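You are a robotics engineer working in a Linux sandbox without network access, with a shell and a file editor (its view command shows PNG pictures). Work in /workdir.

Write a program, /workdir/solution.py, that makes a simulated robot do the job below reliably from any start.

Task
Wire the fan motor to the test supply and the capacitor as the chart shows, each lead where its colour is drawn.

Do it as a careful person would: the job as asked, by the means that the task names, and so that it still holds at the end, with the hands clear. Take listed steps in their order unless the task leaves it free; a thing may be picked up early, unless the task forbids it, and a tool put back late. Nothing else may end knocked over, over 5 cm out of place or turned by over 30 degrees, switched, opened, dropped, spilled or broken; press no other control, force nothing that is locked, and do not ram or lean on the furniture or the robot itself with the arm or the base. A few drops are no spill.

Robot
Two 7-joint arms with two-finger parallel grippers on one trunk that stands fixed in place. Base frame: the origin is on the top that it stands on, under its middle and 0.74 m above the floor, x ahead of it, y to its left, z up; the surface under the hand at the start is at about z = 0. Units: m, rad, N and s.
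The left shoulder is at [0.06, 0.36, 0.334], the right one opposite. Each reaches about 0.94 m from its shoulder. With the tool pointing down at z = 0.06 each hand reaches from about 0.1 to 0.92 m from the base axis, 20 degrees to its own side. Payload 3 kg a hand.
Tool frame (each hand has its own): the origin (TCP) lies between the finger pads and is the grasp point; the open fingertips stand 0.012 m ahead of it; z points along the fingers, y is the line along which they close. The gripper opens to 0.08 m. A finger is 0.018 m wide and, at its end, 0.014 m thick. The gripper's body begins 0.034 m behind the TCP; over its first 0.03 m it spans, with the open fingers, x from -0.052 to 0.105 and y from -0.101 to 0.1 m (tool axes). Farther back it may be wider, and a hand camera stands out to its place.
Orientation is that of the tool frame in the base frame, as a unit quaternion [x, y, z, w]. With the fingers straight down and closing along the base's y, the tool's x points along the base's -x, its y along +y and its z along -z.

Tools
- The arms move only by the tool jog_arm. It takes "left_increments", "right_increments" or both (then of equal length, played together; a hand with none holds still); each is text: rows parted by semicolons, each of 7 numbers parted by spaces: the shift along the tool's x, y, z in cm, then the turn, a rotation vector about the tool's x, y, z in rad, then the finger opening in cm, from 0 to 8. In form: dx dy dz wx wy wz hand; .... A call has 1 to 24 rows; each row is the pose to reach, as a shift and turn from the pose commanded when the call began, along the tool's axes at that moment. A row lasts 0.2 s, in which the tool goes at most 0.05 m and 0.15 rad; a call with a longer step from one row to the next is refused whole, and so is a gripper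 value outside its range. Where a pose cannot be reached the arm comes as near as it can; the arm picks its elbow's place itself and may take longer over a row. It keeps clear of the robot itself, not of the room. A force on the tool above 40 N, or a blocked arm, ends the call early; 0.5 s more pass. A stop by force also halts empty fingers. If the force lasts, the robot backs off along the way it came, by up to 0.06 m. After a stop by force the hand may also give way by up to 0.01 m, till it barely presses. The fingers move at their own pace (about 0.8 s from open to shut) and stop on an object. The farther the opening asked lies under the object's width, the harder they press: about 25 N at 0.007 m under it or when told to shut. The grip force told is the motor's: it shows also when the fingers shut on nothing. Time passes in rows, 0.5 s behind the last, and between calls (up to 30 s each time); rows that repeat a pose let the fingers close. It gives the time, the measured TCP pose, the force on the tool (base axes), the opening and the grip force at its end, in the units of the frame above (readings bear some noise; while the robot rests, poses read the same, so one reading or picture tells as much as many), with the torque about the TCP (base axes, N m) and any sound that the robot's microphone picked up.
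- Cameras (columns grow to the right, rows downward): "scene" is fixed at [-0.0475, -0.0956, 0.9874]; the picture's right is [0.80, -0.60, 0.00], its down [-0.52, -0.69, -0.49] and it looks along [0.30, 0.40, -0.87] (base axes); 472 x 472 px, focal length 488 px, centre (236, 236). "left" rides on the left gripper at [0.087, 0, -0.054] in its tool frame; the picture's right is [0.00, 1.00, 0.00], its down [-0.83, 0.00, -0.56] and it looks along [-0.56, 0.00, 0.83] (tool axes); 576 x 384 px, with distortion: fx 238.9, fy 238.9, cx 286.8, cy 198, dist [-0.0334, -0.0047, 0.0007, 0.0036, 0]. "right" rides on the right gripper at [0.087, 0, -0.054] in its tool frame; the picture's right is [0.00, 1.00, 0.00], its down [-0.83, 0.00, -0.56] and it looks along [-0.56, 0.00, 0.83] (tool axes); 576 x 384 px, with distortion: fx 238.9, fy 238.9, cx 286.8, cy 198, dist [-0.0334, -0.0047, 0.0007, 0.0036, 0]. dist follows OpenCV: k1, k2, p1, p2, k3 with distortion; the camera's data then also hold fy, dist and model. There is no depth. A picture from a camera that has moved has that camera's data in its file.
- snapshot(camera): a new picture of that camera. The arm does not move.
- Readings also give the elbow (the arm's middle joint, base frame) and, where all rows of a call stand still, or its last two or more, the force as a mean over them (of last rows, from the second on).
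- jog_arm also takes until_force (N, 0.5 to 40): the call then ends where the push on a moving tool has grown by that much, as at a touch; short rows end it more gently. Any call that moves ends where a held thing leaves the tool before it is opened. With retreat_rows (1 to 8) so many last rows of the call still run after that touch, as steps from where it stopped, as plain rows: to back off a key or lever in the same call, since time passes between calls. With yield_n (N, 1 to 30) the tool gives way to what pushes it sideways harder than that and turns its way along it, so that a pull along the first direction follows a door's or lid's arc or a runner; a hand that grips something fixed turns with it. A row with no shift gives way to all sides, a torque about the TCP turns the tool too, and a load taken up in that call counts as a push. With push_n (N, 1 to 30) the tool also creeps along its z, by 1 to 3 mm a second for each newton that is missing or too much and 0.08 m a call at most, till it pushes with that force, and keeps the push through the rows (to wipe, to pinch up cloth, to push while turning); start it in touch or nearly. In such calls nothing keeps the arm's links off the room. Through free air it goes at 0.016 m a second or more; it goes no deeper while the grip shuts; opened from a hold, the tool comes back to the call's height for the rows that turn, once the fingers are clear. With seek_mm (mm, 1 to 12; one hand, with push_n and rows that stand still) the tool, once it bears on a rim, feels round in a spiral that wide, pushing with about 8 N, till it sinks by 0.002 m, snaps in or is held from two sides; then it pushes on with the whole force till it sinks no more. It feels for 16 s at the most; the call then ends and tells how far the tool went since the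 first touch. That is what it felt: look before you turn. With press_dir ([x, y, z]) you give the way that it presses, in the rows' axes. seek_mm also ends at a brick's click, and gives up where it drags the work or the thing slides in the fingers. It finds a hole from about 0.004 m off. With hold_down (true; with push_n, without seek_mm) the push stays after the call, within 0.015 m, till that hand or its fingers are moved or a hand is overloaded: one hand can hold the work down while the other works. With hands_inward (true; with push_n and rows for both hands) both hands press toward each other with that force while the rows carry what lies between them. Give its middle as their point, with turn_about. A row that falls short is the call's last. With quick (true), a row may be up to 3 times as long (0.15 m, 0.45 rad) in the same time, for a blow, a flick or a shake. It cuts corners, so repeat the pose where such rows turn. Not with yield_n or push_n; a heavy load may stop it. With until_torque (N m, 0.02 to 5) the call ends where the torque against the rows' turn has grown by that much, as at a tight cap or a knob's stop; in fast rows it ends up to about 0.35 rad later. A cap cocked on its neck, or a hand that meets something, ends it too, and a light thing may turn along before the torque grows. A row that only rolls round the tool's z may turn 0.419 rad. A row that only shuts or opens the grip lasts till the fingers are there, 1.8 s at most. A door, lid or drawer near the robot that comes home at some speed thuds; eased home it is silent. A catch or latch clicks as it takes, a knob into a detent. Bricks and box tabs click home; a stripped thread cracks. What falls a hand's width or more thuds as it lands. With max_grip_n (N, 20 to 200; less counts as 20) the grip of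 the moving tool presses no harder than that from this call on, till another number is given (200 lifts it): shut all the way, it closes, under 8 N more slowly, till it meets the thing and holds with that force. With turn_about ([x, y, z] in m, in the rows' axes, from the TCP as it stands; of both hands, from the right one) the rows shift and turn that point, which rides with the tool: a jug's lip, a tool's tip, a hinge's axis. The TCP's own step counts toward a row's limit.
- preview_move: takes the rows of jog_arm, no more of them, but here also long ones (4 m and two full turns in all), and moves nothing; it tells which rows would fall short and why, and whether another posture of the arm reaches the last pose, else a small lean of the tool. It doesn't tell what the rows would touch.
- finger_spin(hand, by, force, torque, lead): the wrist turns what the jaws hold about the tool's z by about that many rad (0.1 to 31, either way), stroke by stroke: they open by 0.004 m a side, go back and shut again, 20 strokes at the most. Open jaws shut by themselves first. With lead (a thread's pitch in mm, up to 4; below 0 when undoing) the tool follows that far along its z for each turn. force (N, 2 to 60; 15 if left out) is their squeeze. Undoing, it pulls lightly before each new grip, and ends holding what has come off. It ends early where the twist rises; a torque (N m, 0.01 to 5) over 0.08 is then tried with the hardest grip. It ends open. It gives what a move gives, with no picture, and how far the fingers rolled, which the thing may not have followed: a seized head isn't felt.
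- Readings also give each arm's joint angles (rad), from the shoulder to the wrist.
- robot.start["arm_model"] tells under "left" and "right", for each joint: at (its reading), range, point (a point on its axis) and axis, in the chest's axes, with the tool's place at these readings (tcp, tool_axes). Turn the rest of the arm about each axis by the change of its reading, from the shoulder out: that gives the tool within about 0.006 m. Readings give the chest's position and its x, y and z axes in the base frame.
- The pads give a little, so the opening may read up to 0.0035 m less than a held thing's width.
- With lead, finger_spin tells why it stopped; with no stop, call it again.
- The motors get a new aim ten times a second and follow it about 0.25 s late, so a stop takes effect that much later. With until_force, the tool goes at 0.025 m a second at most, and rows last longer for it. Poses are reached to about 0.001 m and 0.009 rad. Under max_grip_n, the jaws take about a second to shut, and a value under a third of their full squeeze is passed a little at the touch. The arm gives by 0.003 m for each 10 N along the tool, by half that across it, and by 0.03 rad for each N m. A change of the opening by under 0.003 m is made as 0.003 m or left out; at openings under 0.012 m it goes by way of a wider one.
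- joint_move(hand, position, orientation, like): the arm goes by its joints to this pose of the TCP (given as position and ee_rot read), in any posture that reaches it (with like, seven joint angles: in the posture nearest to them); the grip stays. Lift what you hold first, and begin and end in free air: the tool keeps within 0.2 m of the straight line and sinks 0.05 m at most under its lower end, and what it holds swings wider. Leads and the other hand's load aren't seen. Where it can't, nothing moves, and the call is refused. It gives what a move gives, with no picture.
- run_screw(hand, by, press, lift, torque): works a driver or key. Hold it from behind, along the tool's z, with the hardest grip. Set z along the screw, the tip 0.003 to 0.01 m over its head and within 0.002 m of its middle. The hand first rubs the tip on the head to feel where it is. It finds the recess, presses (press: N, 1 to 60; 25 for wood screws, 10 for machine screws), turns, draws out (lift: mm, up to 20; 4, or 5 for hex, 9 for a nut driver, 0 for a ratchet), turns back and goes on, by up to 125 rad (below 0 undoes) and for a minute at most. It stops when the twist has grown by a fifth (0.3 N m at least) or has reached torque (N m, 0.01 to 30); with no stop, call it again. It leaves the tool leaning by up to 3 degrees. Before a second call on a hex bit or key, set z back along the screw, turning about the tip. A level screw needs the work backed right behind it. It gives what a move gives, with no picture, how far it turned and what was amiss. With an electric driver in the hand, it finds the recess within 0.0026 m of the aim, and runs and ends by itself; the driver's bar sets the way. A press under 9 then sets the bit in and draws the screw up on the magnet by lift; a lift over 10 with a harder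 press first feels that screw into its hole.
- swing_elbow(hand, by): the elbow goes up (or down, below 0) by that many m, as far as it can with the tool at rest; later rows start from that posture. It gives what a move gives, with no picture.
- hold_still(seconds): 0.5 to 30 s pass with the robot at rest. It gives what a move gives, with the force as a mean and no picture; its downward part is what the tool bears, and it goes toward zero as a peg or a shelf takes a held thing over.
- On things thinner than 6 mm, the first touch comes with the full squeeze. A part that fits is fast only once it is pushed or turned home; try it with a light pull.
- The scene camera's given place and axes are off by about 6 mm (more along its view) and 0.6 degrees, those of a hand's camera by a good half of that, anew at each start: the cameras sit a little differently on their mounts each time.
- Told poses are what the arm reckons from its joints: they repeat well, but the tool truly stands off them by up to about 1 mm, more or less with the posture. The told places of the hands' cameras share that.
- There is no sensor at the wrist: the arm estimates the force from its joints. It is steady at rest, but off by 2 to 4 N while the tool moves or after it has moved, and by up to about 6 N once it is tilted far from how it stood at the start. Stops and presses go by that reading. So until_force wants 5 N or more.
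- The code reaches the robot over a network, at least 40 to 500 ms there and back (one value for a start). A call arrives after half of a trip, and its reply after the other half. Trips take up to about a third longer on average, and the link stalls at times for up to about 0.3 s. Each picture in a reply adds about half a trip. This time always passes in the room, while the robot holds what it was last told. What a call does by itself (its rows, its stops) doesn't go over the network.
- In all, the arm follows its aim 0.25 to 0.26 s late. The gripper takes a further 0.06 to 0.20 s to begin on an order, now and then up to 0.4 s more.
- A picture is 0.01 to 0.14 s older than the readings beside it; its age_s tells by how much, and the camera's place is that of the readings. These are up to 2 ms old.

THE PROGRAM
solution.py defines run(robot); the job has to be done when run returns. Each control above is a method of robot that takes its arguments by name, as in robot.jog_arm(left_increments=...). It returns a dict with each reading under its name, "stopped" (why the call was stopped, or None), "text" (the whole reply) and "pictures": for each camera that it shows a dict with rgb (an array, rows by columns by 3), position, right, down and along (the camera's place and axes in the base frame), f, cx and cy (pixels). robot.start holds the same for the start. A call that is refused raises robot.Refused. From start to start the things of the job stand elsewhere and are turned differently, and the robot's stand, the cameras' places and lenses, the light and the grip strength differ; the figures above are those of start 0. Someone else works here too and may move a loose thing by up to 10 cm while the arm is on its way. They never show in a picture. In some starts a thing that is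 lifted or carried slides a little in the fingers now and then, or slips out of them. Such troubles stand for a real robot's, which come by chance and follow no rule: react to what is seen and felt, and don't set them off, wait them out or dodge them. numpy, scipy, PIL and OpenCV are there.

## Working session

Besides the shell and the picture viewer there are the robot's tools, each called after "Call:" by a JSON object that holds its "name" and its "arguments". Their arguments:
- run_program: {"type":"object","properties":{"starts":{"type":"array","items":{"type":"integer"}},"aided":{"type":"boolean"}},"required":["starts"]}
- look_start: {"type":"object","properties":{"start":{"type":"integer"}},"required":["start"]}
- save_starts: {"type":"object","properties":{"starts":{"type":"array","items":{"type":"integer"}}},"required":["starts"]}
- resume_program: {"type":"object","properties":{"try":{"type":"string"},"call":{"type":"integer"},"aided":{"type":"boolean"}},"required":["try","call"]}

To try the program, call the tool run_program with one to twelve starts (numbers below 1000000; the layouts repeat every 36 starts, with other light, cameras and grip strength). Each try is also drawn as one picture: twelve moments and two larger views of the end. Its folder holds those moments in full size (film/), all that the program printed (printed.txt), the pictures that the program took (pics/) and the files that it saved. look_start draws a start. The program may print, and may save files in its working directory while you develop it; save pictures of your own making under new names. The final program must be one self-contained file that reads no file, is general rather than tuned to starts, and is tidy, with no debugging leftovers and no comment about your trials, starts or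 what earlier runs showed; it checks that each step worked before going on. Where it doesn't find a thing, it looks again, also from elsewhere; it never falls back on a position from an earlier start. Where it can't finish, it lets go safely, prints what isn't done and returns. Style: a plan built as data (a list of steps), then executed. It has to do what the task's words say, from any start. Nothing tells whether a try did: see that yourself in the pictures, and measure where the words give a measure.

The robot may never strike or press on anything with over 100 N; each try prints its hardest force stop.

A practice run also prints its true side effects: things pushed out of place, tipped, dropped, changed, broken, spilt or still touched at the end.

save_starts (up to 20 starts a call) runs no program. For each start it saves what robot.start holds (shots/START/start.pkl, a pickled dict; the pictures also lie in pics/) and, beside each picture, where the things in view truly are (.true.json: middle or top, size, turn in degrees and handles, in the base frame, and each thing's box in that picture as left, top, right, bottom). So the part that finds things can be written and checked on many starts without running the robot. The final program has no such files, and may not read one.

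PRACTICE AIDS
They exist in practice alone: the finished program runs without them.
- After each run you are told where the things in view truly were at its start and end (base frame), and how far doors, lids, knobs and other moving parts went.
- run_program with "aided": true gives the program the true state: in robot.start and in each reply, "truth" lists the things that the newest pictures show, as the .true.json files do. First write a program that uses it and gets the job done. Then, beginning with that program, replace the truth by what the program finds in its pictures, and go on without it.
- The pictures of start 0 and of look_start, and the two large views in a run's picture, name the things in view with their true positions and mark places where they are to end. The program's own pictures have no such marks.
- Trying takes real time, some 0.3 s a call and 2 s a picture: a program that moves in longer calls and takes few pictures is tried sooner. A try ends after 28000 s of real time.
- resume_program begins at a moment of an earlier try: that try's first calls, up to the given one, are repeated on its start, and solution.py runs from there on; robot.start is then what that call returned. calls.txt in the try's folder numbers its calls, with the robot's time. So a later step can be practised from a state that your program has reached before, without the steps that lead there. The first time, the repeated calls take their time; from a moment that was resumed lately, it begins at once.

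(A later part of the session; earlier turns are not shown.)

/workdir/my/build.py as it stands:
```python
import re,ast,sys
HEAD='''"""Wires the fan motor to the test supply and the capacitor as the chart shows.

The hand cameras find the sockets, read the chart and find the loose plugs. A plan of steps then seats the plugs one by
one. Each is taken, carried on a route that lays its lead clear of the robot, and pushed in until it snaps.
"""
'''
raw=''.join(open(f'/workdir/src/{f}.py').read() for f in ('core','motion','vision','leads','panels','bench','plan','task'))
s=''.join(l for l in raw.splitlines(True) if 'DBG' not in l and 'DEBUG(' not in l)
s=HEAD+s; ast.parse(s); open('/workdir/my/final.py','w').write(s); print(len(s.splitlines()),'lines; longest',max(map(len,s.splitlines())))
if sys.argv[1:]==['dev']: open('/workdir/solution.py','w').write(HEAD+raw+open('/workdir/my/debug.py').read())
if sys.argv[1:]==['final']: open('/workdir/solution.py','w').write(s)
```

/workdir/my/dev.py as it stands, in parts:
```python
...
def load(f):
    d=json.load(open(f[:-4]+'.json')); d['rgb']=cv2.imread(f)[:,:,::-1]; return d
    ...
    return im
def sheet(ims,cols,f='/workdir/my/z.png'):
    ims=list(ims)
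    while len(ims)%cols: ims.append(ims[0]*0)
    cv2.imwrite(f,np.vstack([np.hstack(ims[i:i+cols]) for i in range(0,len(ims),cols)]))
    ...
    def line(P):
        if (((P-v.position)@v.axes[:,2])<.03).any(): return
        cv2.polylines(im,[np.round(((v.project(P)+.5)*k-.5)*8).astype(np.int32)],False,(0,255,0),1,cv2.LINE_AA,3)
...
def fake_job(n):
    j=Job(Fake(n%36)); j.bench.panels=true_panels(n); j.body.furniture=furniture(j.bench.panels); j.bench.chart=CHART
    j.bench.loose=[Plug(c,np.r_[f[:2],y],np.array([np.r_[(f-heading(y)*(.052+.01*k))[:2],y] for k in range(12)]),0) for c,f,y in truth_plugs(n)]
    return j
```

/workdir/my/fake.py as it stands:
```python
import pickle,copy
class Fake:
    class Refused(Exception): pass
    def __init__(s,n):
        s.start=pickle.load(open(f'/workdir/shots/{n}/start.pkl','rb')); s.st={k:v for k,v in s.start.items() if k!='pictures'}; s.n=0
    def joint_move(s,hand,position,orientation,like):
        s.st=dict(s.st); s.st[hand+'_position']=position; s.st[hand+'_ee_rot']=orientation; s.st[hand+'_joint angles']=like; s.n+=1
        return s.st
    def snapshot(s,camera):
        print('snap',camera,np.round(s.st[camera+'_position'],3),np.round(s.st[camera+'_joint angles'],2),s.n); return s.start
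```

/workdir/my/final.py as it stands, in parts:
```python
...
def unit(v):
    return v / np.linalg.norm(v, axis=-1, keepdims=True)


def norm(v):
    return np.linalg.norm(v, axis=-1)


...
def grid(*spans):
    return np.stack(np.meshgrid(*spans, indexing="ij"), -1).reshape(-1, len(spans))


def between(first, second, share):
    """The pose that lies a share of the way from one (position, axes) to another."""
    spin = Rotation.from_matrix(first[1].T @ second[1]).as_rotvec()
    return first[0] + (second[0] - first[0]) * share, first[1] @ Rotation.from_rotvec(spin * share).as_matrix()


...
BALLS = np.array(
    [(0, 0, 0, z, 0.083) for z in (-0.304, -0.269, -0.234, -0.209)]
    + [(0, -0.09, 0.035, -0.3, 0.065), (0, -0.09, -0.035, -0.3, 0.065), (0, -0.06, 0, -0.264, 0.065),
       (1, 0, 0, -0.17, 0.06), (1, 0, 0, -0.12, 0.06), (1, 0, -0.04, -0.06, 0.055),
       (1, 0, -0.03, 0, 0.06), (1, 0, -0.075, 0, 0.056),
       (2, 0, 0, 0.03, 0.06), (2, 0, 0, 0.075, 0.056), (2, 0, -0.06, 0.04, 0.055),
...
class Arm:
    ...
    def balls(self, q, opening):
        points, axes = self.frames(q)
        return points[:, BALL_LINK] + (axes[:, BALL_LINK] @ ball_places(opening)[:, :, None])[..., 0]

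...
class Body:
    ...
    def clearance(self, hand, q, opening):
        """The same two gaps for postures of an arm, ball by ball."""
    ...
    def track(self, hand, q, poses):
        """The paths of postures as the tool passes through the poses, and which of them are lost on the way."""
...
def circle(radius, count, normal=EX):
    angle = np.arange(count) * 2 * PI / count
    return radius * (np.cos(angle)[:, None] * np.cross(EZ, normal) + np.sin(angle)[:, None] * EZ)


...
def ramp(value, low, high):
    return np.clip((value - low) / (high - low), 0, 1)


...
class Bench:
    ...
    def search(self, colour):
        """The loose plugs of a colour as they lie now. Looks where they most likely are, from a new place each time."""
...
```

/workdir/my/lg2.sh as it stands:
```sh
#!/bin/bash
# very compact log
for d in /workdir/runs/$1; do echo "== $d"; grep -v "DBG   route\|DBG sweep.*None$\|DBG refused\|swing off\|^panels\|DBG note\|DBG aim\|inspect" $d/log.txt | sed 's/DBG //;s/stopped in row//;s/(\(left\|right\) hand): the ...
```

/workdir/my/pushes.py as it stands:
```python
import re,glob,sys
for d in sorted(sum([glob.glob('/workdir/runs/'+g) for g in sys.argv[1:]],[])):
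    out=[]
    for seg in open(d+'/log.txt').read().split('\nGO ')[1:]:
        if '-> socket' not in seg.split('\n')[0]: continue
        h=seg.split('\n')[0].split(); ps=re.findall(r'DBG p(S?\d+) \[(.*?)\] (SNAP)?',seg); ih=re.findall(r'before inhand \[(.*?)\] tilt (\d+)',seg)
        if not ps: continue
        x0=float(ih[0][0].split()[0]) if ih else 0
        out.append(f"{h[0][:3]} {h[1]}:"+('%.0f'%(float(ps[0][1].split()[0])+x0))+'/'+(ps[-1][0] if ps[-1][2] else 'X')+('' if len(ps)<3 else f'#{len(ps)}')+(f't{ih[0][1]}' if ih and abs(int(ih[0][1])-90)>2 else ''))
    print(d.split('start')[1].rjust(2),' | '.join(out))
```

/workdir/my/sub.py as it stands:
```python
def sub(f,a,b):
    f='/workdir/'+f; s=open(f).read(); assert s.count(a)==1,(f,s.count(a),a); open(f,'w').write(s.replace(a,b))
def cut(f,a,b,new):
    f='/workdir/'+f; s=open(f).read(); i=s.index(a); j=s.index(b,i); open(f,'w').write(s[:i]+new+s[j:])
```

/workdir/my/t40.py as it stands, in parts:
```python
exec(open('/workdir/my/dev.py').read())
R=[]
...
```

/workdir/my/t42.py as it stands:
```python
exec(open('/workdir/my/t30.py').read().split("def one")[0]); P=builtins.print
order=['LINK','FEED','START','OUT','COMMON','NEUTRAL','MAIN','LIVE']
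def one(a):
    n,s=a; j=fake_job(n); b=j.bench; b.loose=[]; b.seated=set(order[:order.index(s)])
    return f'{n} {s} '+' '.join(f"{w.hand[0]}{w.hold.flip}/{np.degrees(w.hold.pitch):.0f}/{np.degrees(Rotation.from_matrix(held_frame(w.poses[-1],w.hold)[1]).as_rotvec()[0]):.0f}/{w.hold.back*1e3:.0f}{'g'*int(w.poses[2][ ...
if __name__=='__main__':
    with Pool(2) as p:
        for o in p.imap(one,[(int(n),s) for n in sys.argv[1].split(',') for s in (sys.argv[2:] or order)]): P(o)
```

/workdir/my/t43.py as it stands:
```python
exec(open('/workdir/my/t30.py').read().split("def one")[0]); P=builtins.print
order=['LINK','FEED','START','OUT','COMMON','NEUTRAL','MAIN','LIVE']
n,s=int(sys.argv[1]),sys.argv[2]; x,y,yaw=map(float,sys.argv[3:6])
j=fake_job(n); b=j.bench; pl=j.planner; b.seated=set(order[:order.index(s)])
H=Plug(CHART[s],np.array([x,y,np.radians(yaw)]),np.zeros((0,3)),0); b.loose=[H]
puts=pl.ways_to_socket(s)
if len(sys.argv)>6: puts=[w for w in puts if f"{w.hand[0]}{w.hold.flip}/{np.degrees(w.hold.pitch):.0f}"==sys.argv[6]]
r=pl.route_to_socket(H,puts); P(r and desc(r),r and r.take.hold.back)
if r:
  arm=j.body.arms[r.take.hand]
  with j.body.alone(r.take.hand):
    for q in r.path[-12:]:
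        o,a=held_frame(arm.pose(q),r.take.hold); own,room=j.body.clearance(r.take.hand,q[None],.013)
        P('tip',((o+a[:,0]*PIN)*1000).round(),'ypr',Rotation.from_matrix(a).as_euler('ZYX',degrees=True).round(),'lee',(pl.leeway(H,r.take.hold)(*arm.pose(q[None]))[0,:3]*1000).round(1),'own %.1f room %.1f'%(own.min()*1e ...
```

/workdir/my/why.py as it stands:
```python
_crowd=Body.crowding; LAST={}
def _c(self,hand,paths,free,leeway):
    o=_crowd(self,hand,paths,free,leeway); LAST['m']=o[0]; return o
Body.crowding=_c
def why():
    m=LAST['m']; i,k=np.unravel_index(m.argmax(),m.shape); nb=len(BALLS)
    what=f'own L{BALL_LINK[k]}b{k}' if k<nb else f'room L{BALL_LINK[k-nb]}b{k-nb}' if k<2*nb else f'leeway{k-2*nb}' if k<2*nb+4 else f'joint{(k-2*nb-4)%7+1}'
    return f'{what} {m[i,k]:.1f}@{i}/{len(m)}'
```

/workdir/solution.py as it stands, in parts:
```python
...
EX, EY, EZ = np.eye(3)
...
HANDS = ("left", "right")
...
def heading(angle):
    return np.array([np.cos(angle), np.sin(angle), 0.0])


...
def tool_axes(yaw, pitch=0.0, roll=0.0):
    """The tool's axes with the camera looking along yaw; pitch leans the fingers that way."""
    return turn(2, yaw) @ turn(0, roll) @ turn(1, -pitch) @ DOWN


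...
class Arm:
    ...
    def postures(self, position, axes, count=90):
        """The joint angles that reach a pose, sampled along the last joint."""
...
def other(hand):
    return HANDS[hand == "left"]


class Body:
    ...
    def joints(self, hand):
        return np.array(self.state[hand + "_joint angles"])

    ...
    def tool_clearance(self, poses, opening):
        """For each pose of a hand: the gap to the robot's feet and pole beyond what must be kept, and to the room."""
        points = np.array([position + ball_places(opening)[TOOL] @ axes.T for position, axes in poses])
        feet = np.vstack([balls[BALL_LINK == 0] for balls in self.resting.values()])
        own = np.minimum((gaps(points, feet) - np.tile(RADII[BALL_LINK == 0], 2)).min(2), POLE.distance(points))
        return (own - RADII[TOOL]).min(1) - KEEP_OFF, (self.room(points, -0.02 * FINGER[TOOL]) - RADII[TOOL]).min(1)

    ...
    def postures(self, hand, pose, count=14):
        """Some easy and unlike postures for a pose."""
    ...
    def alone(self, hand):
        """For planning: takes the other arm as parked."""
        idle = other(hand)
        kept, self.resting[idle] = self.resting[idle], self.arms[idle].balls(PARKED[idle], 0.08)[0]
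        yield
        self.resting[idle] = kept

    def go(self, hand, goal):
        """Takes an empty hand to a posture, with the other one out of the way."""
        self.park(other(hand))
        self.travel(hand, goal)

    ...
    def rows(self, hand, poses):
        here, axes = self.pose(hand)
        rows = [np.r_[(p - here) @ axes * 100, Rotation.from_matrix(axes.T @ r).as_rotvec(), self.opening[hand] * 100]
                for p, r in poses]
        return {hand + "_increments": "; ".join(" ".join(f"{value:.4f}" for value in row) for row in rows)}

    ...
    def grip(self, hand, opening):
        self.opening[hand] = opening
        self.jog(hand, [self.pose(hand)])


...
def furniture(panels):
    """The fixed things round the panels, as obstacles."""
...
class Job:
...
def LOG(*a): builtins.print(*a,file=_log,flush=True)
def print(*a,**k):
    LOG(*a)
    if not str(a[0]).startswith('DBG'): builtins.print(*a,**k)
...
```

```bash
cd /workdir; cp -r src bak/src_044; cp solution.py bak/sol_044.py; python my/pushes.py "044_*" | sed 's/ [lr][01]\/[0-9]*:-\?[0-9]*\/\(28\|12\) |/|/g'; for n in 11 28; do my/lg2.sh "044_start$n" 80 | grep -B1 "^the plug" | cut -c1-1100; done; for n in 26 30; do my/lg2.sh "044_start$n" 75 | sed 's/| grip.*|p/|p/;s/| grip.*//' | uniq | grep -v "black\|red\|^the fing"; done
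```

```text
11 yel| yel| blu r1/0:-5/X#9 | blu r1/0:-5/30#9 | blu| bla| bla| red| red l1/20:-1/12
18 yel| yel r1/20:-4/S8#4 | blu| blu| bla| bla l1/35:-5/S8#4 | red| red l1/35:-5/28
19 yel l1/20:-5/28#3 | yel r1/20:-5/S8#4 | blu| blu| bla| bla| red| red l1/35:-2/28
20 yel| yel r1/20:-2/14#4 | blu r1/0:-3/28t94 | blu| bla| bla| red l0/10:-5/28t93 | red l1/35:-5/28
22 yel| yel r1/20:-5/30#5 | blu| blu| bla| bla| red l0/18:-12/28#6t82 | red l1/35:-5/S14#15
23 yel l1/20:-2/28t94 | yel| blu| blu| bla| bla| red| red l1/35:-4/28
24 yel| yel| blu r1/0:-13/28#6t84 | blu| bla l1/20:-3/28t93 | bla| red| red l0/31:-2/28t93
26 yel| blu| blu| bla l1/20:-4/28t94 | bla| red| red l1/35:-5/28#3 | yel l0/10:-5/28
28 yel| yel| blu| blu| bla| bla l1/35:-6/30#5 | red| red l0/31:-5/X#9 | red l1/35:-6/28
30 yel| yel| blu r1/6:-12/28#7t96 | blu| bla| bla| red l0/18:-12/30#6t85 | red l1/35:-5/28t93
31 yel l1/35:-6/28t95 | yel| blu| blu| bla l1/20:-4/28t93 | bla| red| red l1/35:-7/30#5
33 yel l1/35:-4/28t97 | yel r1/20:-1/S8#5 | blu r1/0:-9/S8#4t86 | blu| bla| bla| red l0/18:-11/28#8t76 | red l0/31:-4/S8#4
GO blue(0.346,0.048,78) r1/0 S cost 9.9 t 278 snap 11 | grip [-1.2 0.1 0.6] | before [-1.7 0.7 0.1] F [0 2 1] |p12 [-3.3 -1. -0. ] [0 2 3] sunk10.6  |p28 [-1.4 -0.7 -0.4] [-30 -7 2]  |p28 [-1.3 -0.6 -0.5] [-26 -8 0]  |pS8 [-1.4 -0.6 -0.4] [-8 3 2] |p30 [-1.2 -0.4 -0.6] [-30 -6 -4]  |p28 [-1.3 -0.4 -0.7] [-31 -1 -3]  |p28 [-1.4 -0.4 -0.7] [-33 -12 4]  |pS14 [-1.6 -0.4 -0.6] [-3 3 1] |p30 [-1.5 -0.3 -0.9] [-29 -7 -6] 
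the plug did not snap into START
GO red(0.175,0.771,71) l0/31 S cost 2.6 t 704 snap 26 | grip [-5.6 0.2 0.2] w 0.012 | before [-4.8 0.5 -0. ] w 0.012 F [1 0 3] |p12 [-0.4 -0.5 1.3] [2 1 2] sunk7.9  |p28 [-0.2 -0.6 1.6] [-28 0 -1]  |p28 [-0.2 -0.6 1.6] [-28 0 -1]  |KNOCK 12 passed its limit at 40 N (the reading [0.2311, 0.6666, 0.0547] [0.4939, |pS8 [ 0.1 -0.7 1.6] [-1 -1 1] |p30 [ 0.5 -0.6 1.4] [-30 1 -2]  |p28 [ 0.5 -0.6 1.4] [-28 -1 -2]  |p28 [ 0.6 -0.6 1.4] [-28 -1 -2]  |KNOCK 5 passed its limit at 40 N (the readings [0.2329, 0.6665, 0.0548] [0.4938, |pS14 [ 1.9 -0.8 1.7] [1 0 1] |p30 [ 2.8 -0.9 1.5] [-29 0 -6] 
the plug did not snap into LIVE
== /workdir/runs/044_start26

GO yellow(0.189,0.246,115) l0/15 cable14 -> (0.220,0.185,90) cost 8.2 t 85  
GO yellow(0.211,0.186,92) l1/35 S cost 11.3 t 144 snap 11 |p28 [0.7 0.5 0.5] SNAP 
GO yellow(0.144,0.149,-97) r1/20 skew S cost 9.9 t 290 snap 13 |down [ 13.3 0.9 -35.8] [-0.3, -0.3, -1.0] None
there is no way to take the yellow lead to FEED
GO blue(0.418,0.150,80) r1/0 skew S cost 13.4 t 565 snap 23 |p28 [-1.2 -0.4 0.4] SNAP 
GO blue(0.151,0.107,-94) r1/6 S cost 4.8 t 694 snap 25 |p28 [ 3.5 -1.8 -0.1] SNAP 
GO yellow(0.222,0.193,-7) l0/10 skew S cost 13.9 t 1135 snap 39 |p28 [ 0.7 -0. 0.2] SNAP 
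end 1289.3 ['COMMON', 'FEED', 'LINK', 'LIVE', 'MAIN', 'NEUTRAL', 'OUT', 'ST |All four leads are plugged in as the chart shows.
== /workdir/runs/044_start30

GO yellow(0.216,0.104,120) l1/20 S cost 9.3 t 65 snap 8 |p28 [-1.7 0.4 1.4] SNAP 
GO yellow(0.198,0.131,-79) r1/-15 -> (0.170,0.160,-40) cost 4.5 t 209 snap  |KNOCK 2 passed its limit at 40 N (the reading [0.3063, 0.7845, 0.4597] [0.1 |down [ -7.3 -0.2 -29.2] [-0.4, -0.7, -0.2] 2 passed its limit at 40 N (the 
GO yellow(0.198,0.131,-78) r0/-20 -> (0.170,0.160,-40) cost 4.3 t 297 snap  
GO yellow(0.152,0.148,-72) l0/5 skew S cost 10.9 t 345 snap 14 |down [ -3.6 -0.3 -30.7] [-0.2, 0.3, 0.3] None
GO yellow(0.152,0.149,-75) l0/5 skew S cost 19.1 t 371 snap 16 |down [ -7.8 0.5 -47.6] [0.0, 1.4, -0.1] None
GO yellow(0.153,0.148,-76) r1/0 -> (0.195,0.160,-40) cost 4.8 t 408 snap 18 
GO yellow(0.175,0.145,-70) l0/5 skew S cost 17.3 t 454 snap 20 |p12 [-2.6 -0.9 0.2] SNAP sunk5.3 
GO blue(0.362,0.054,-0) r1/6 S cost 11.6 t 525 snap 22 |p28 [-1.9 0.4 -1.5] SNAP 
GO blue(0.103,0.192,-108) r1/-15 -> (0.195,0.110,-100) cost 4.8 t 644 snap  
GO blue(0.198,0.143,-83) r1/6 skew S cost 7.5 t 683 snap 26 |p12 [-4.4 -0.7 0.6] SNAP sunk6.2 
end 1127.0 ['COMMON', 'FEED', 'LINK', 'LIVE', 'MAIN', 'NEUTRAL', 'OUT', 'ST |All four leads are plugged in as the chart shows.
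```

```bash
cd /workdir; grep -l preview_move my/*.py runs/*/solution.py | head; f=$(grep -l preview_move my/*.py | head -1); cat $f | cut -c1-240 | head -50; python - <<'E'
import pickle
o=pickle.load(open('/workdir/my/oracle.pkl','rb')); print(type(o),len(o)); print(list(o.items())[:3] if isinstance(o,dict) else o[:3])
E
```

```text
my/exp3.py
def run(robot):
    job=Job(robot); b=job.body; be=job.bench; b.furniture=furniture(np.array([[.26,.645],[.26,.49],[.26,.225]])); b.grip('left',.02)
    b.park('right')
    for eye,t in (((.25,.03,.1),(0,0,.13)),((.0,.2,.11),(0,0,.14)),((.17,.14,.25),(0,0,.15))):
        print(be.look('left',poses_to_see(eye,t)) is not None)
    for yaw,start,d in ((PI/2,(.24,0,.03),-EX),(PI/2,(.24,0,.1),-EX),(PI/2,(.24,0,.2),-EX),(0,(0.0,.2,.03),-EY),(0,(0.0,.2,.12),-EY),(0,(0.14,.0,.03),-EX)):
        pose=(np.array(start),tool_axes(yaw if start[0]!=.14 else PI))
        if start[0]==.14: pose=(np.array([.2,0,.03]),pose[1]@turn(2,PI))
        if start[1]==.2: pose=(np.array([.03,.2,start[2]]),tool_axes(PI))
        q=b.postures('left',pose)
        if not len(q): print('nopost',start); continue
        b.go('left',q[0])
        for k in range(1,30):
            p=shifted(pose,d*.005*k); r=robot.preview_move(**b.rows('left',[p]))
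            if 'every row is in reach' not in r['text']: break
        print(p[0].round(3),np.round(b.tool_clearance([p],.02),3).ravel(),r['text'][:200])
<class 'list'> 2850
[('left', 0.43, 0, 0, -45, 0.02, 'left hand would fall short: row 1 (row 1: joint 5, 6, 7 at its end (1 is at the shoulder); short by 0.102 m and 0.541 rad; another posture of the arm reaches the last pose)'), ('left', 0.43, 0, 0, -45, 0.060000000000000005, 'left hand would fall short: row 1 (row 1: joint 6, 7 at its end (1 is at the shoulder); short by 0.104 m and 0.541 rad; another posture of the arm reaches the last pose)'), ('left', 0.43, 0, 0, -45, 0.08, 'left hand would fall short: row 1 (row 1: joint 6, 7 at its end (1 is at the shoulder); short by 0.107 m and 0.541 rad; another posture of the arm reaches the last pose)')]
```

```bash
cd /workdir; cat > my/e_guard.py <<'E'
for f in ('src/core','src/motion','src/vision','src/leads','src/panels','src/bench','src/plan','src/task','my/debug'): exec(compile(open(f'/workdir/{f}.py').read(),f,'exec'))
def run(robot):
    import time
    job=Job(robot); b=job.body; b.furniture=furniture(np.array([[.26,.645],[.26,.49],[.26,.225]])); rng=np.random.default_rng(int(robot.start['pictures']['left']['rgb'].sum()))
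    out=[]; foot=b.arms['left'].shoulder*[1,1,0]
    for h in HANDS: b.grip(h,.02)
    for hand,az0,yaw0 in [('right',-60,y) for y in (0,-90,90,180)]+[('right',0,y) for y in (0,180)]+[('left',a,y) for a in (-55,0,55) for y in (0,90,180,-90)]:
        pose=(foot+.3*heading(np.radians(az0))+.25*EZ,tool_axes(np.radians(yaw0)))
        with b.alone(hand): q=b.postures(hand,pose)
        if not len(q): continue
        try: b.go(hand,q[0])
        except Trouble as e: print(e); continue
        t=time.time(); n=0
        for _ in range(70):
            az=np.radians(az0+rng.uniform(-35,35)); z=rng.choice([.016,.05,.05,.08,.08,.13])
            R=tool_axes(np.radians(yaw0+rng.uniform(-45,45)),*np.radians(rng.normal(size=2)*rng.choice([0,12,22])))
            rs=np.arange(.33,.05,-.001); own=b.tool_clearance([(foot+r*heading(az)+z*EZ,R) for r in rs],.02)[0]
            i=np.flatnonzero((own<0)&(rs<.26))
            if not len(i): continue
            r0=rs[i[0]]; P=lambda r,z:foot+r*heading(az)+z*EZ
            poses=[(P(r0+.06,.22),R),(P(r0+.04,z),R)]+[(P(r0+.04-.003*k,z),R) for k in range(1,23)]
            try: txt=robot.preview_move(**b.rows(hand,poses))['text']
            except robot.Refused as e: txt='REF '+str(e)
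            out.append((hand,b.joints(hand),b.joints(other(hand)),poses,txt))
        LOG(hand,az0,yaw0,len(out),time.time()-t); pickle.dump(out,open('guard.pkl','wb'))
E
cp my/e_guard.py solution.py
```

```text
(no output)
```

Call:
{"name": "run_program", "arguments": {"starts": [7,9], "aided": true}}

```text
start 7: the program ran to its end; ended at 265 s after 1314 calls; force stops 0; side effects: none; picture: runs/045_start7/film.png
truly, at the start (base frame, m): black patch lead middle [0.17, 0.741, 0.003]; red patch lead middle [0.347, 0.89, 0.003]; yellow patch lead middle [0.145, -0.023, 0.003]; yellow plug middle [0.133, 0.09, 0.007], turned -7.0 degrees; yellow plug middle [0.185, 0.084, 0.007], turned -7.0 degrees; blue patch lead middle [0.288, 0.008, 0.003]; blue plug middle [0.3, 0.121, 0.007], turned -19.0 degrees; blue plug middle [0.349, 0.104, 0.007], turned -19.0 degrees
truly, at the end (base frame, m): black patch lead middle [0.17, 0.741, 0.003]; red patch lead middle [0.347, 0.89, 0.003]; yellow patch lead middle [0.145, -0.023, 0.003]; yellow plug middle [0.133, 0.09, 0.007], turned -7.0 degrees; yellow plug middle [0.185, 0.084, 0.007], turned -7.0 degrees; blue patch lead middle [0.288, 0.008, 0.003]; blue plug middle [0.3, 0.121, 0.007], turned -19.0 degrees; blue plug middle [0.349, 0.104, 0.007], turned -19.0 degrees

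start 9: the program ran to its end; ended at 282 s after 1319 calls; force stops 0; side effects: none; picture: runs/045_start9/film.png
truly, at the start (base frame, m): black patch lead middle [0.247, 0.79, 0.003]; red patch lead middle [0.36, 0.88, 0.003]; red plug middle [0.331, 0.77, 0.007], turned 179.0 degrees; red plug middle [0.383, 0.769, 0.007], turned 179.0 degrees; yellow patch lead middle [0.193, -0.01, 0.003]; blue patch lead middle [0.164, 0.116, 0.003]
truly, at the end (base frame, m): black patch lead middle [0.247, 0.79, 0.003]; red patch lead middle [0.36, 0.88, 0.003]; red plug middle [0.331, 0.77, 0.007], turned 179.0 degrees; red plug middle [0.383, 0.769, 0.007], turned 179.0 degrees; yellow patch lead middle [0.193, -0.01, 0.003]; blue patch lead middle [0.164, 0.116, 0.003]
```

```bash
cd /workdir; python my/build.py dev; python - <<'E'
import pickle,re,collections
D=sum([pickle.load(open(f'/workdir/runs/045_start{n}/guard.pkl','rb')) for n in (7,9)],[]); print(len(D))
c=collections.Counter(re.sub(r'[\d.]+(, )?','',d[4])[:230] for d in D)
for k,v in c.most_common(8): print(v,k)
print([d[4] for d in D if 'near' in d[4]][5][:600])
E
```

```text
1723 lines; longest 155
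2520
335 left hand would fall short: row  (row : joint  at its end ( is at the shoulder); short by  m and  rad; no clear posture reaches the last pose from here; it does with the tool turned by [-] rad about the base axes)
301 left hand would fall short: row  (row : the arm would meet the robot's body; short by  m and  rad; no clear posture reaches the last pose from here; it does with the tool turned by [-] rad about the base axes)
252 left hand would fall short: row  (row : the arm would meet the robot's body; short by  m and  rad; no clear posture reaches the last pose from here; it does with the tool turned by [] rad about the base axes)
236 left hand would fall short: row  (row : joint  at its end ( is at the shoulder); short by  m and  rad; no clear posture reaches the last pose from here; it does with the tool turned by [--] rad about the base axes)
235 right hand would fall short: row  (row : the arm would meet the robot's body; short by  m and  rad; no clear posture reaches the last pose from here; it does with the tool turned by [] rad about the base axes)
146 right hand would fall short: row  (row : the arm would meet the robot's body; short by  m and  rad; no clear posture reaches the last pose from here; it does with the tool turned by [-] rad about the base axes)
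133 left hand would fall short: row  (row : the arm would meet the robot's body; short by  m and  rad; no clear posture reaches the last pose from here)
126 left hand would fall short: row  (row : the arm would meet the robot's body; short by  m and  rad; no clear posture reaches the last pose from here; it does with the tool turned by [--] rad about the base axes)Traceback (most recent call last):
  File "<stdin>", line 5, in <module>
IndexError: list index out of range
```

```bash
cd /workdir; cat > my/t45.py <<'E'
exec(open('/workdir/my/dev.py').read())
import re
D=sum([pickle.load(open(f'/workdir/runs/045_start{n}/guard.pkl','rb')) for n in (7,9)],[])
j=fake_job(7); b=j.body; foot=b.arms['left'].shoulder*[1,1,0]; S=[]
for hand,q,qo,poses,txt in D:
    m=re.search(r"\(row (\d+): the arm would meet the (robot's body|.*?);",txt)
    if not m or 'no clear posture' not in txt: continue
    k=int(m.group(1))
    if k<3: continue
    p,R=poses[k-1]; p=(p+poses[k-2][0])/2
    S.append((hand,p,R,k,m.group(2)))
pickle.dump(S,open('/workdir/my/guard.pkl','wb'))
print(len(S),set(s[4] for s in S))
own=b.tool_clearance([s[1:3] for s in S],.02)[0]*1e3
d=np.array([unit((foot-s[1])*[1,1,0])@s[2] for s in S]); ang=np.degrees(np.arctan2(d[:,1],d[:,0])); el=np.degrees(np.arcsin(d[:,2]))
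H=np.array([s[0]=='right' for s in S]); z=np.array([s[1][2] for s in S]); r=np.array([norm((s[1]-foot)[:2]) for s in S])
import matplotlib; matplotlib.use('Agg'); import matplotlib.pyplot as plt
f,a=plt.subplots(2,2,figsize=(15,10))
for h in (0,1):
    m=H==h; s=a[0,h].scatter(ang[m],own[m],c=el[m],cmap='coolwarm',vmin=-30,vmax=30,s=9); a[0,h].grid(); a[0,h].set_title('LR'[h])
    m=(H==h)&(np.array([s[2][2,2] for s in S])<-.999); a[1,h].scatter(d[m,0]*r[m],d[m,1]*r[m],c=z[m],s=9); a[1,h].axis('equal'); a[1,h].grid()
plt.tight_layout(); plt.savefig('/workdir/my/z.png',dpi=80)
E
OMP_NUM_THREADS=1 python my/t45.py
```

```text
737 {"robot's body", 'other arm'}Traceback (most recent call last):
  File "/workdir/my/t45.py", line 17, in <module>
    import matplotlib; matplotlib.use('Agg'); import matplotlib.pyplot as plt
    ^^^^^^^^^^^^^^^^^
ModuleNotFoundError: No module named 'matplotlib'
```

View /workdir/my/z.png

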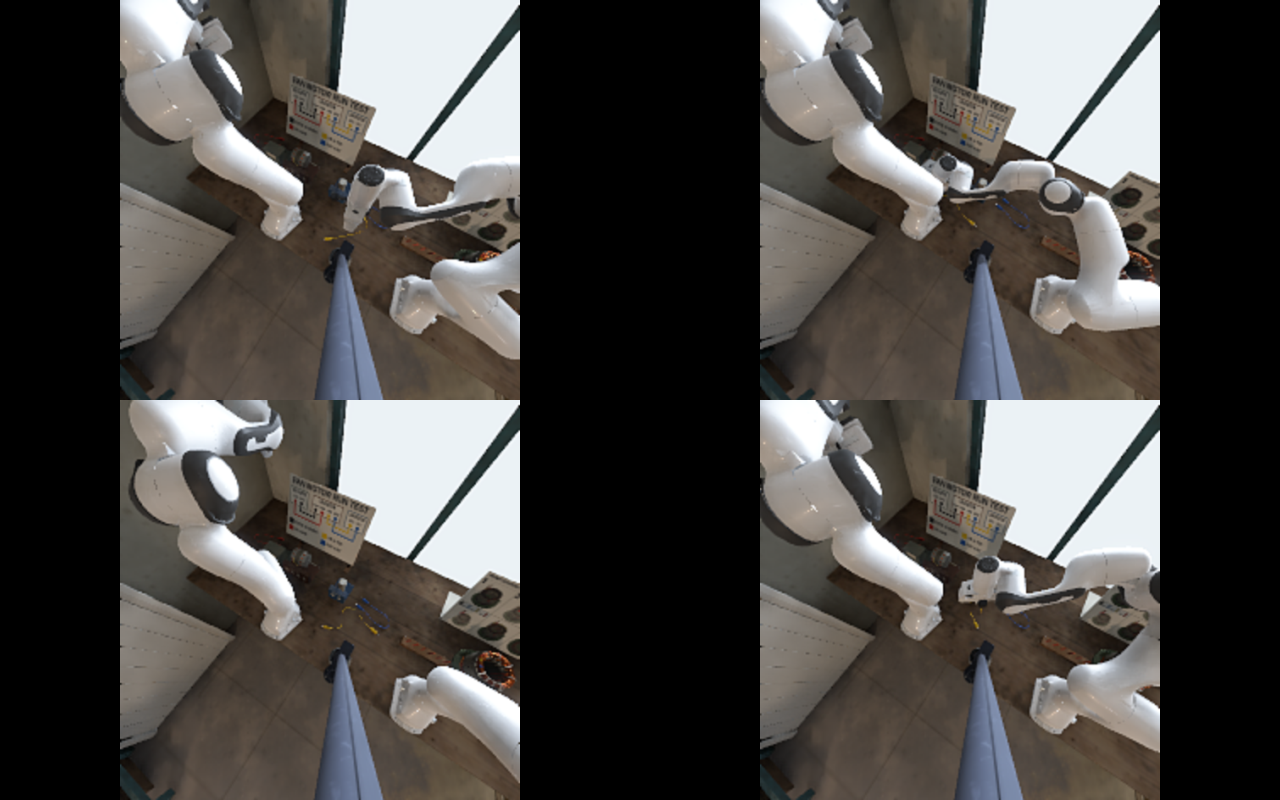

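```bash
cd /workdir; cat >> my/dev.py <<'E'
def scatter(x,y,c,xr,yr,cr,W=560,H=380,gx=None,gy=None):
    im=np.full((H,W,3),255,np.uint8); X=lambda v:int((v-xr[0])/(xr[1]-xr[0])*W); Y=lambda v:int(H-(v-yr[0])/(yr[1]-yr[0])*H)
    for v in np.arange(np.ceil(xr[0]/gx)*gx,xr[1],gx): cv2.line(im,(X(v),0),(X(v),H),(215,)*3); cv2.putText(im,'%g'%round(v,4),(X(v)+2,H-3),0,.35,(0,0,0))
    for v in np.arange(np.ceil(yr[0]/gy)*gy,yr[1],gy): cv2.line(im,(0,Y(v)),(W,Y(v)),(215,)*3); cv2.putText(im,'%g'%round(v,4),(2,Y(v)-2),0,.35,(0,0,0))
    col=cv2.applyColorMap((ramp(np.array(c,float),*cr)*255).astype(np.uint8)[:,None],cv2.COLORMAP_JET)[:,0]
    for a,b,k in zip(x,y,col): cv2.circle(im,(X(a),Y(b)),2,[int(v*.85) for v in k],-1)
    return im
E
python - <<'E'
s=open('/workdir/my/t45.py').read().split('import matplotlib')[0]
s=s.replace('''    if not m or 'no clear posture' not in txt: continue''','''    if not m or 'no clear posture' not in txt: continue''')
s+='''
ims=[scatter(ang[H==h],own[H==h],el[H==h],(-180,180),(-25,40),(-30,30),gx=30,gy=5) for h in (0,1)]
V=np.array([s[2][2,2] for s in S])<-.999
ims+=[scatter((d[:,0]*r)[V&(H==h)],np.abs(d[:,1]*r)[V&(H==h)],z[V&(H==h)],(-.2,.24),(-.02,.278),(0,.14),gx=.04,gy=.04) for h in (0,1)]
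sheet(ims,2)
'''
open('/workdir/my/t45.py','w').write(s)
E
OMP_NUM_THREADS=1 python my/t45.py
```

```text
737 {'other arm', "robot's body"}
```

View /workdir/my/z.png

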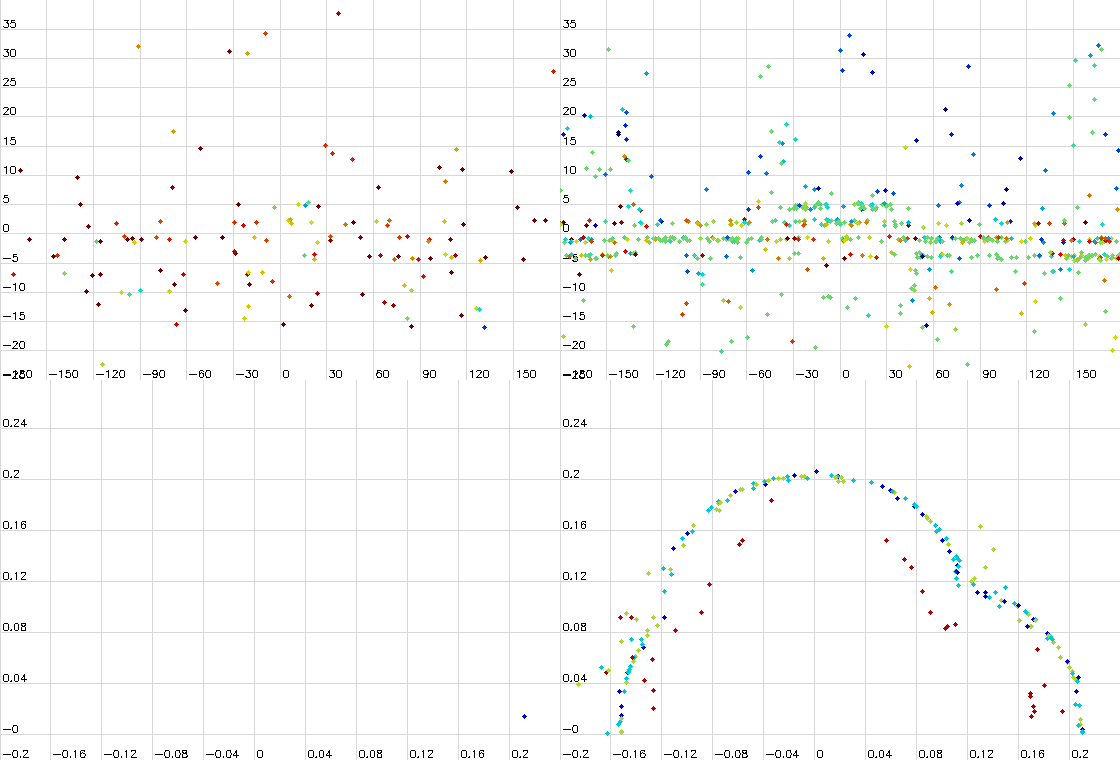

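```bash
cd /workdir; cat > my/t46.py <<'E'
exec(open('/workdir/my/dev.py').read())
import re
D=sum([pickle.load(open(f'/workdir/runs/045_start{n}/guard.pkl','rb')) for n in (7,9)],[])
j=fake_job(7); b=j.body; foot=b.arms['left'].shoulder*[1,1,0]; S=[]
for hand,q,qo,poses,txt in D:
    m=re.search(r"\(row (\d+): the arm would meet the (.*?);",txt)
    if not m or hand!='right': continue
    k=int(m.group(1))
    if k<4: continue
    p,R=poses[k-1]; p=(p+poses[k-2][0])/2; P=[b.arms[hand].pose(q)]+poses[:2]+[(p,R)]
    path,lost=b.track(hand,q[None],[between(x,y,s) for x,y in zip(P,P[1:]) for s in np.linspace(.2,1,5)])
    if lost[0]: continue
    S.append((p,R,path[0,-1],qo,m.group(2),'no clear posture' in txt))
pickle.dump(S,open('/workdir/my/guard.pkl','wb'))
E
cat > my/t47.py <<'E'
exec(open('/workdir/my/dev.py').read())
S=pickle.load(open('/workdir/my/guard.pkl','rb')); j=fake_job(7); b=j.body; foot=b.arms['left'].shoulder*[1,1,0]
import collections; print(collections.Counter(s[4:] for s in S))
b.resting['left']=b.arms['left'].balls(S[0][3],.08)[0]
for kind in ("robot's body",'other arm'):
    T=[s for s in S if s[4]==kind]; Q=np.array([s[2] for s in T]); own=b.clearance('right',Q,.02)[0]*1e3; B=b.arms['right'].balls(Q,.02)
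    print(kind)
    for i in np.unique(own.argmin(1)):
        m=own.argmin(1)==i
        if m.sum()>3: print('  ',BALLS[i],m.sum(),np.percentile(own[m,i],[5,25,50,75,95]).round(1),'by z',[ (round(float(np.median(own[mm,i])),0) if mm.any() else None) for lo,hi in ((0,.1),(.1,.13),(.13,.15),(.15,.17),(.17,.2),(.2,1)) for mm in [m&(B[:,i,2]>lo)&(B[:,i,2]<=hi)]])
E
export OMP_NUM_THREADS=1; python my/t46.py; python my/t47.py
```

```text
Counter({("robot's body", True): 439, ('other arm', True): 162, ("robot's body", False): 1})
robot's body
   [5.    0.    0.082 0.    0.05 ] 43 [-43.  -18.7 -11.1  -6.4   1. ] by z [None, None, None, -14.0, -4.0, -11.0]
   [6.    0.088 0.048 0.    0.045] 35 [-15.5 -12.   -7.3  -3.5   3.6] by z [None, None, None, None, None, -7.0]
   [ 8.    -0.006 -0.092 -0.04   0.005] 7 [-2.1  1.5  1.9  2.2  4.2] by z [2.0, 1.0, 2.0, 5.0, -4.0, None]
   [ 8.    -0.006  0.092 -0.04   0.005] 7 [-6.3 -0.9 -0.7  0.5  1.8] by z [-1.0, 1.0, -1.0, None, -8.0, None]
   [ 8.     0.006 -0.092 -0.04   0.005] 8 [-12.7  -5.5  -0.9   1.6   3.5] by z [-1.0, None, 3.0, -7.0, None, -13.0]
   [ 8.    -0.011 -0.091 -0.06   0.009] 29 [-3.3 -1.2 -1.  -0.7  1.8] by z [-1.0, -1.0, -1.0, None, None, None]
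   [ 8.    -0.011  0.091 -0.06   0.009] 23 [-4.  -2.4 -1.2 -0.6  1.7] by z [-3.0, -1.0, -1.0, None, None, None]
   [ 8.     0.011 -0.091 -0.06   0.009] 25 [-1.4 -1.2 -1.  -0.8  2.1] by z [-1.0, -1.0, -1.0, 2.0, None, None]
   [ 8.     0.011  0.091 -0.06   0.009] 33 [-4.8 -3.5 -1.3 -0.8  0.4] by z [-1.0, -1.0, -1.0, None, None, None]
   [ 8.     0.    -0.075 -0.082  0.026] 14 [-6.9 -4.2 -0.7  2.   6.6] by z [-4.0, 2.0, -1.0, None, None, None]
   [ 8.     0.     0.075 -0.082  0.026] 23 [-8.6 -6.3 -3.9 -1.   5.3] by z [-1.0, None, -6.0, None, -6.0, None]
   [ 8.     0.092  0.    -0.062  0.013] 65 [-1.2  1.7  4.2  4.8  5.3] by z [3.0, 2.0, 5.0, 5.0, None, None]
   [ 8.     0.095 -0.009 -0.053  0.004] 17 [-8.1 -1.   1.5  2.1  4.3] by z [1.0, 0.0, 3.0, -5.0, None, None]
   [ 8.     0.095  0.009 -0.053  0.004] 24 [-4.1 -1.7  1.3  2.6  4.9] by z [1.0, 1.0, 1.0, None, None, None]
   [ 8.    -0.049 -0.015 -0.047  0.003] 22 [-4.3 -3.9 -3.6 -1.2 -0.9] by z [-4.0, -4.0, -1.0, None, None, None]
   [ 8.    -0.049  0.015 -0.047  0.003] 37 [-4.5 -4.  -3.6 -1.3 -0.7] by z [-1.0, -4.0, -3.0, None, -8.0, None]
   [ 8.    -0.049  0.015 -0.072  0.003] 4 [-4.4 -4.  -3.7 -2.9 -1.2] by z [-4.0, -4.0, None, None, None, None]
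   [ 8.     0.    -0.007  0.003  0.009] 5 [-5.8 -0.7  1.5  1.8  4.2] by z [2.0, -1.0, None, None, None, None]
   [8.    0.    0.007 0.003 0.009] 5 [-1.  -0.7  1.4  1.9  1.9] by z [2.0, -1.0, 1.0, None, None, None]
other arm
   [5.    0.    0.082 0.    0.05 ] 41 [-27.7 -23.7 -20.4 -14.    1. ] by z [None, None, None, None, None, -20.0]
   [6.    0.088 0.048 0.    0.045] 54 [-24.  -19.4 -16.7 -14.4 -10.7] by z [None, None, None, None, None, -17.0]
   [6.    0.088 0.02  0.    0.047] 9 [-16.8 -14.4 -12.9 -11.6 -10.6] by z [None, None, None, None, None, -13.0]
   [ 6.     0.088 -0.015  0.     0.047] 20 [-14.8 -12.6 -11.4  -9.6  -7.9] by z [None, None, None, None, None, -11.0]
   [ 8.     0.006  0.092 -0.04   0.005] 4 [-21.7 -19.2 -17.2 -15.3 -12.8] by z [None, None, None, -22.0, -16.0, None]
   [ 8.     0.095 -0.009 -0.053  0.004] 6 [-18.4 -14.1 -10.9 -10.7   6.3] by z [None, 12.0, None, None, -11.0, -15.0]
```

```bash
cd /workdir; export OMP_NUM_THREADS=1; sed -i 's/\[:16\])/[:60])/' my/t42.py; python my/t42.py 3 FEED; cat my/t38.py; python my/t38.py 3 FEED .144 .149 -97 | cut -c1-200 | head -30
```

```text
3 FEED r0/25/30/16:1.8 l0/10/20/20:1.9 r0/31/30/16:2.1 r0/18/30/24:2.1 l0/10/10/24:2.1 r1/35/40/16:2.2 l0/18/20/16:2.5 r1/20/40/16:2.5 l0/5/20/24:2.5 r0/31/40/20:2.6 l0/5/10/24:2.6 r0/5/20/24:2.9 r1/35/30/12:3.2 r0/25/40/24:3.5 r0/10/20/20:3.8 r0/10/10/24:3.8 l1/20/40/16:4.8 r0/5/0/24:5.0 r1/0/-20/24:6.8
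exec(open('/workdir/my/t30.py').read().split("def one")[0]); P=builtins.print
exec(open('/workdir/my/why.py').read())
n,s=int(sys.argv[1]),sys.argv[2]; spot=np.array([float(a) for a in sys.argv[3:6]])*[1,1,PI/180]
j=fake_job(n); b=j.bench; B=j.body; pl=j.planner; order=['LINK','FEED','START','OUT','COMMON','NEUTRAL','MAIN','LIVE']; b.seated=set(order[:order.index(s)])
H=Plug(CHART[s],spot,np.zeros((0,3)),0); b.loose=[H]; puts=pl.ways_to_socket(s); b.set_clutter(H)
takes=pl.ways_to_plug(H,{p[:2] for p in puts},SKEWS)
for t in takes:
  for p in puts:
    if t[:2]==p[:2]:
        r=pl.join(t,p); h=t.hand; A=B.arms[h]
        with B.alone(h): own,room=B.clearance(h,r.path[2:-1],.013)
        i=np.unravel_index(own.argmin(),own.shape); k=np.unravel_index(room.argmin(),room.shape); sl=np.minimum(r.path-A.range[:,0],A.range[:,1]-r.path); m=np.unravel_index(sl.argmin(),sl.shape)
        P(desc(r),t.hold.back,'take %.1f put %.1f'%(t.costs.min(),p.costs.min()),'own %.0f@%d L%d'%(own[i]*1e3,i[0],BALL_LINK[i[1]]),'room %.0f@%d L%d'%(room[k]*1e3,k[0],BALL_LINK[k[1]]),'slack %.2f@%d j%d'%(sl[m],m[0],m[1]+1),'step %.2f'%np.abs(np.diff(r.path[1:],axis=0)).max(),why(),'q7',r.path[[0,-1],6].round(2))
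P('puts',' '.join(f"{w.hand[0]}{w.hold.flip}/{np.degrees(w.hold.pitch):.0f}/{np.degrees(Rotation.from_matrix(held_frame(w.poses[-1],w.hold)[1]).as_rotvec()[0]):.0f}/{w.hold.back*1e3:.0f}:{w.costs.min():.1f}" for w in puts))
al=pl.ways_to_plug(H,[(h,k) for h in HANDS for k in PLUG_HOLDS],SKEWS)
P('takes',' '.join(f"{w.hand[0]}{w.hold.flip}/{np.degrees(w.hold.pitch):.0f}/{w.hold.back*1e3:.0f}{'s'*(w.opening==WIDE)}:{w.costs.min():.1f}" for w in al))
l0/18/20s:124 0.016 take 6.8 put 2.5 own 17@9 L6 room 14@8 L8 slack 0.13@10 j4 step 0.98 own L4b25 5.4@21/43 q7 [ 0.69 -2.56]
r1/20/40s:10 0.016 take 5.3 put 2.5 own 17@6 L8 room 19@6 L8 slack 0.56@20 j5 step 0.20 leeway0 0.6@44/45 q7 [ 0.73 -0.02]
r0/5/20:121 0.024 take 4.3 put 2.9 own 19@6 L8 room 18@9 L8 slack 0.63@17 j6 step 1.10 own L6b37 2.4@0/39 q7 [-2.83  1.28]
r0/5/0:123 0.024 take 4.3 put 5.0 own 18@13 L8 room 17@12 L8 slack 0.55@17 j7 step 1.25 own L6b37 2.4@0/39 q7 [-2.68  1.53]
r0/5/20s:121 0.024 take 5.6 put 2.9 own 20@12 L8 room 17@11 L8 slack 0.63@19 j6 step 1.09 leeway0 0.7@42/43 q7 [-2.38  1.28]
r0/5/0s:124 0.024 take 5.6 put 5.0 own 18@15 L8 room 16@14 L8 slack 0.55@19 j7 step 1.26 own L6b37 1.6@20/43 q7 [-2.29  1.52]
r0/10/20s:123 0.02 take 5.9 put 3.8 own 18@16 L5 room 18@11 L8 slack 0.33@19 j7 step 1.16 own L7b42 1.1@1/43 q7 [-2.55  1.75]
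l1/20/40s:122 0.016 take 8.1 put 4.8 own 17@11 L6 room 16@15 L8 slack 0.01@20 j4 step 0.59 joint4 3.5@24/45 q7 [-2.49 -1.34]
l0/5/20:110 0.024 take 1.1 put 2.5 own 18@10 L8 room 20@5 L8 slack 0.02@0 j5 step 0.25 joint5 3.0@0/39 q7 [-3.34 -1.59]
l0/5/10:111 0.024 take 1.1 put 2.6 own 17@8 L6 room 19@4 L8 slack 0.02@0 j5 step 0.24 joint5 3.0@0/39 q7 [-3.35 -1.78]
l0/5/20s:112 0.024 take 3.6 put 2.5 own 18@11 L8 room 20@7 L8 slack 0.05@0 j7 step 0.24 joint7 2.3@0/43 q7 [-3.6  -1.59]
l0/5/10s:114 0.024 take 3.6 put 2.6 own 17@10 L6 room 18@6 L8 slack 0.05@0 j7 step 0.23 joint3 2.5@22/43 q7 [-3.6  -1.78]
l0/10/20s:114 0.02 take 4.1 put 1.9 own 16@7 L6 room 19@6 L8 slack 0.07@0 j7 step 0.24 joint7 2.6@1/43 q7 [-3.58 -1.57]
r1/0/-20:114 0.024 take 2.2 put 6.8 own 18@4 L8 room 19@4 L8 slack 0.18@17 j2 step 0.22 own L5b34 3.2@21/39 q7 [ 0.68 -1.18]
r1/0/-20s:117 0.024 take 4.8 put 6.8 own 18@6 L8 room 19@6 L8 slack 0.18@19 j2 step 0.23 own L5b34 3.2@23/43 q7 [ 1.11 -1.18]
r1/0/-20s:116 0.024 take 4.3 put 6.8 own 18@7 L8 room 18@7 L8 slack 0.18@20 j2 step 0.22 own L5b34 3.2@24/45 q7 [ 0.16 -1.18]
r0/10/10s:124 0.024 take 6.9 put 3.8 own 20@12 L8 room 18@11 L8 slack 0.43@19 j7 step 1.14 own L7b42 1.7@1/43 q7 [-2.58  1.64]
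l0/10/10s:115 0.024 take 5.0 put 2.1 own 17@14 L6 room 19@10 L8 slack 0.06@0 j7 step 0.24 own L6b37 3.2@0/43 q7 [-3.59 -1.52]
puts l0/18/20/16:2.5 r0/25/30/16:1.8 l0/10/10/24:2.1 r0/10/10/24:3.8 r1/35/40/16:2.2 r0/31/30/16:2.1 l0/10/20/20:1.9 r0/10/20/20:3.8 r0/18/30/24:2.1 r1/35/30/12:3.2 r0/31/40/20:2.6 l1/20/40/16:4.8 r1/
takes l0/0/12:0.6 l0/0/12s:2.8 l0/0/12s:3.8 l0/0/16:0.7 l0/0/16s:3.0 l0/0/16s:4.1 l0/0/20:0.9 l0/0/20s:3.1 l0/0/20s:4.7 l0/0/24:1.0 l0/0/24s:3.4 l0/5/12:0.7 l0/5/12s:2.9 l0/5/16:0.8 l0/5/16s:3.1 l0/5/
```

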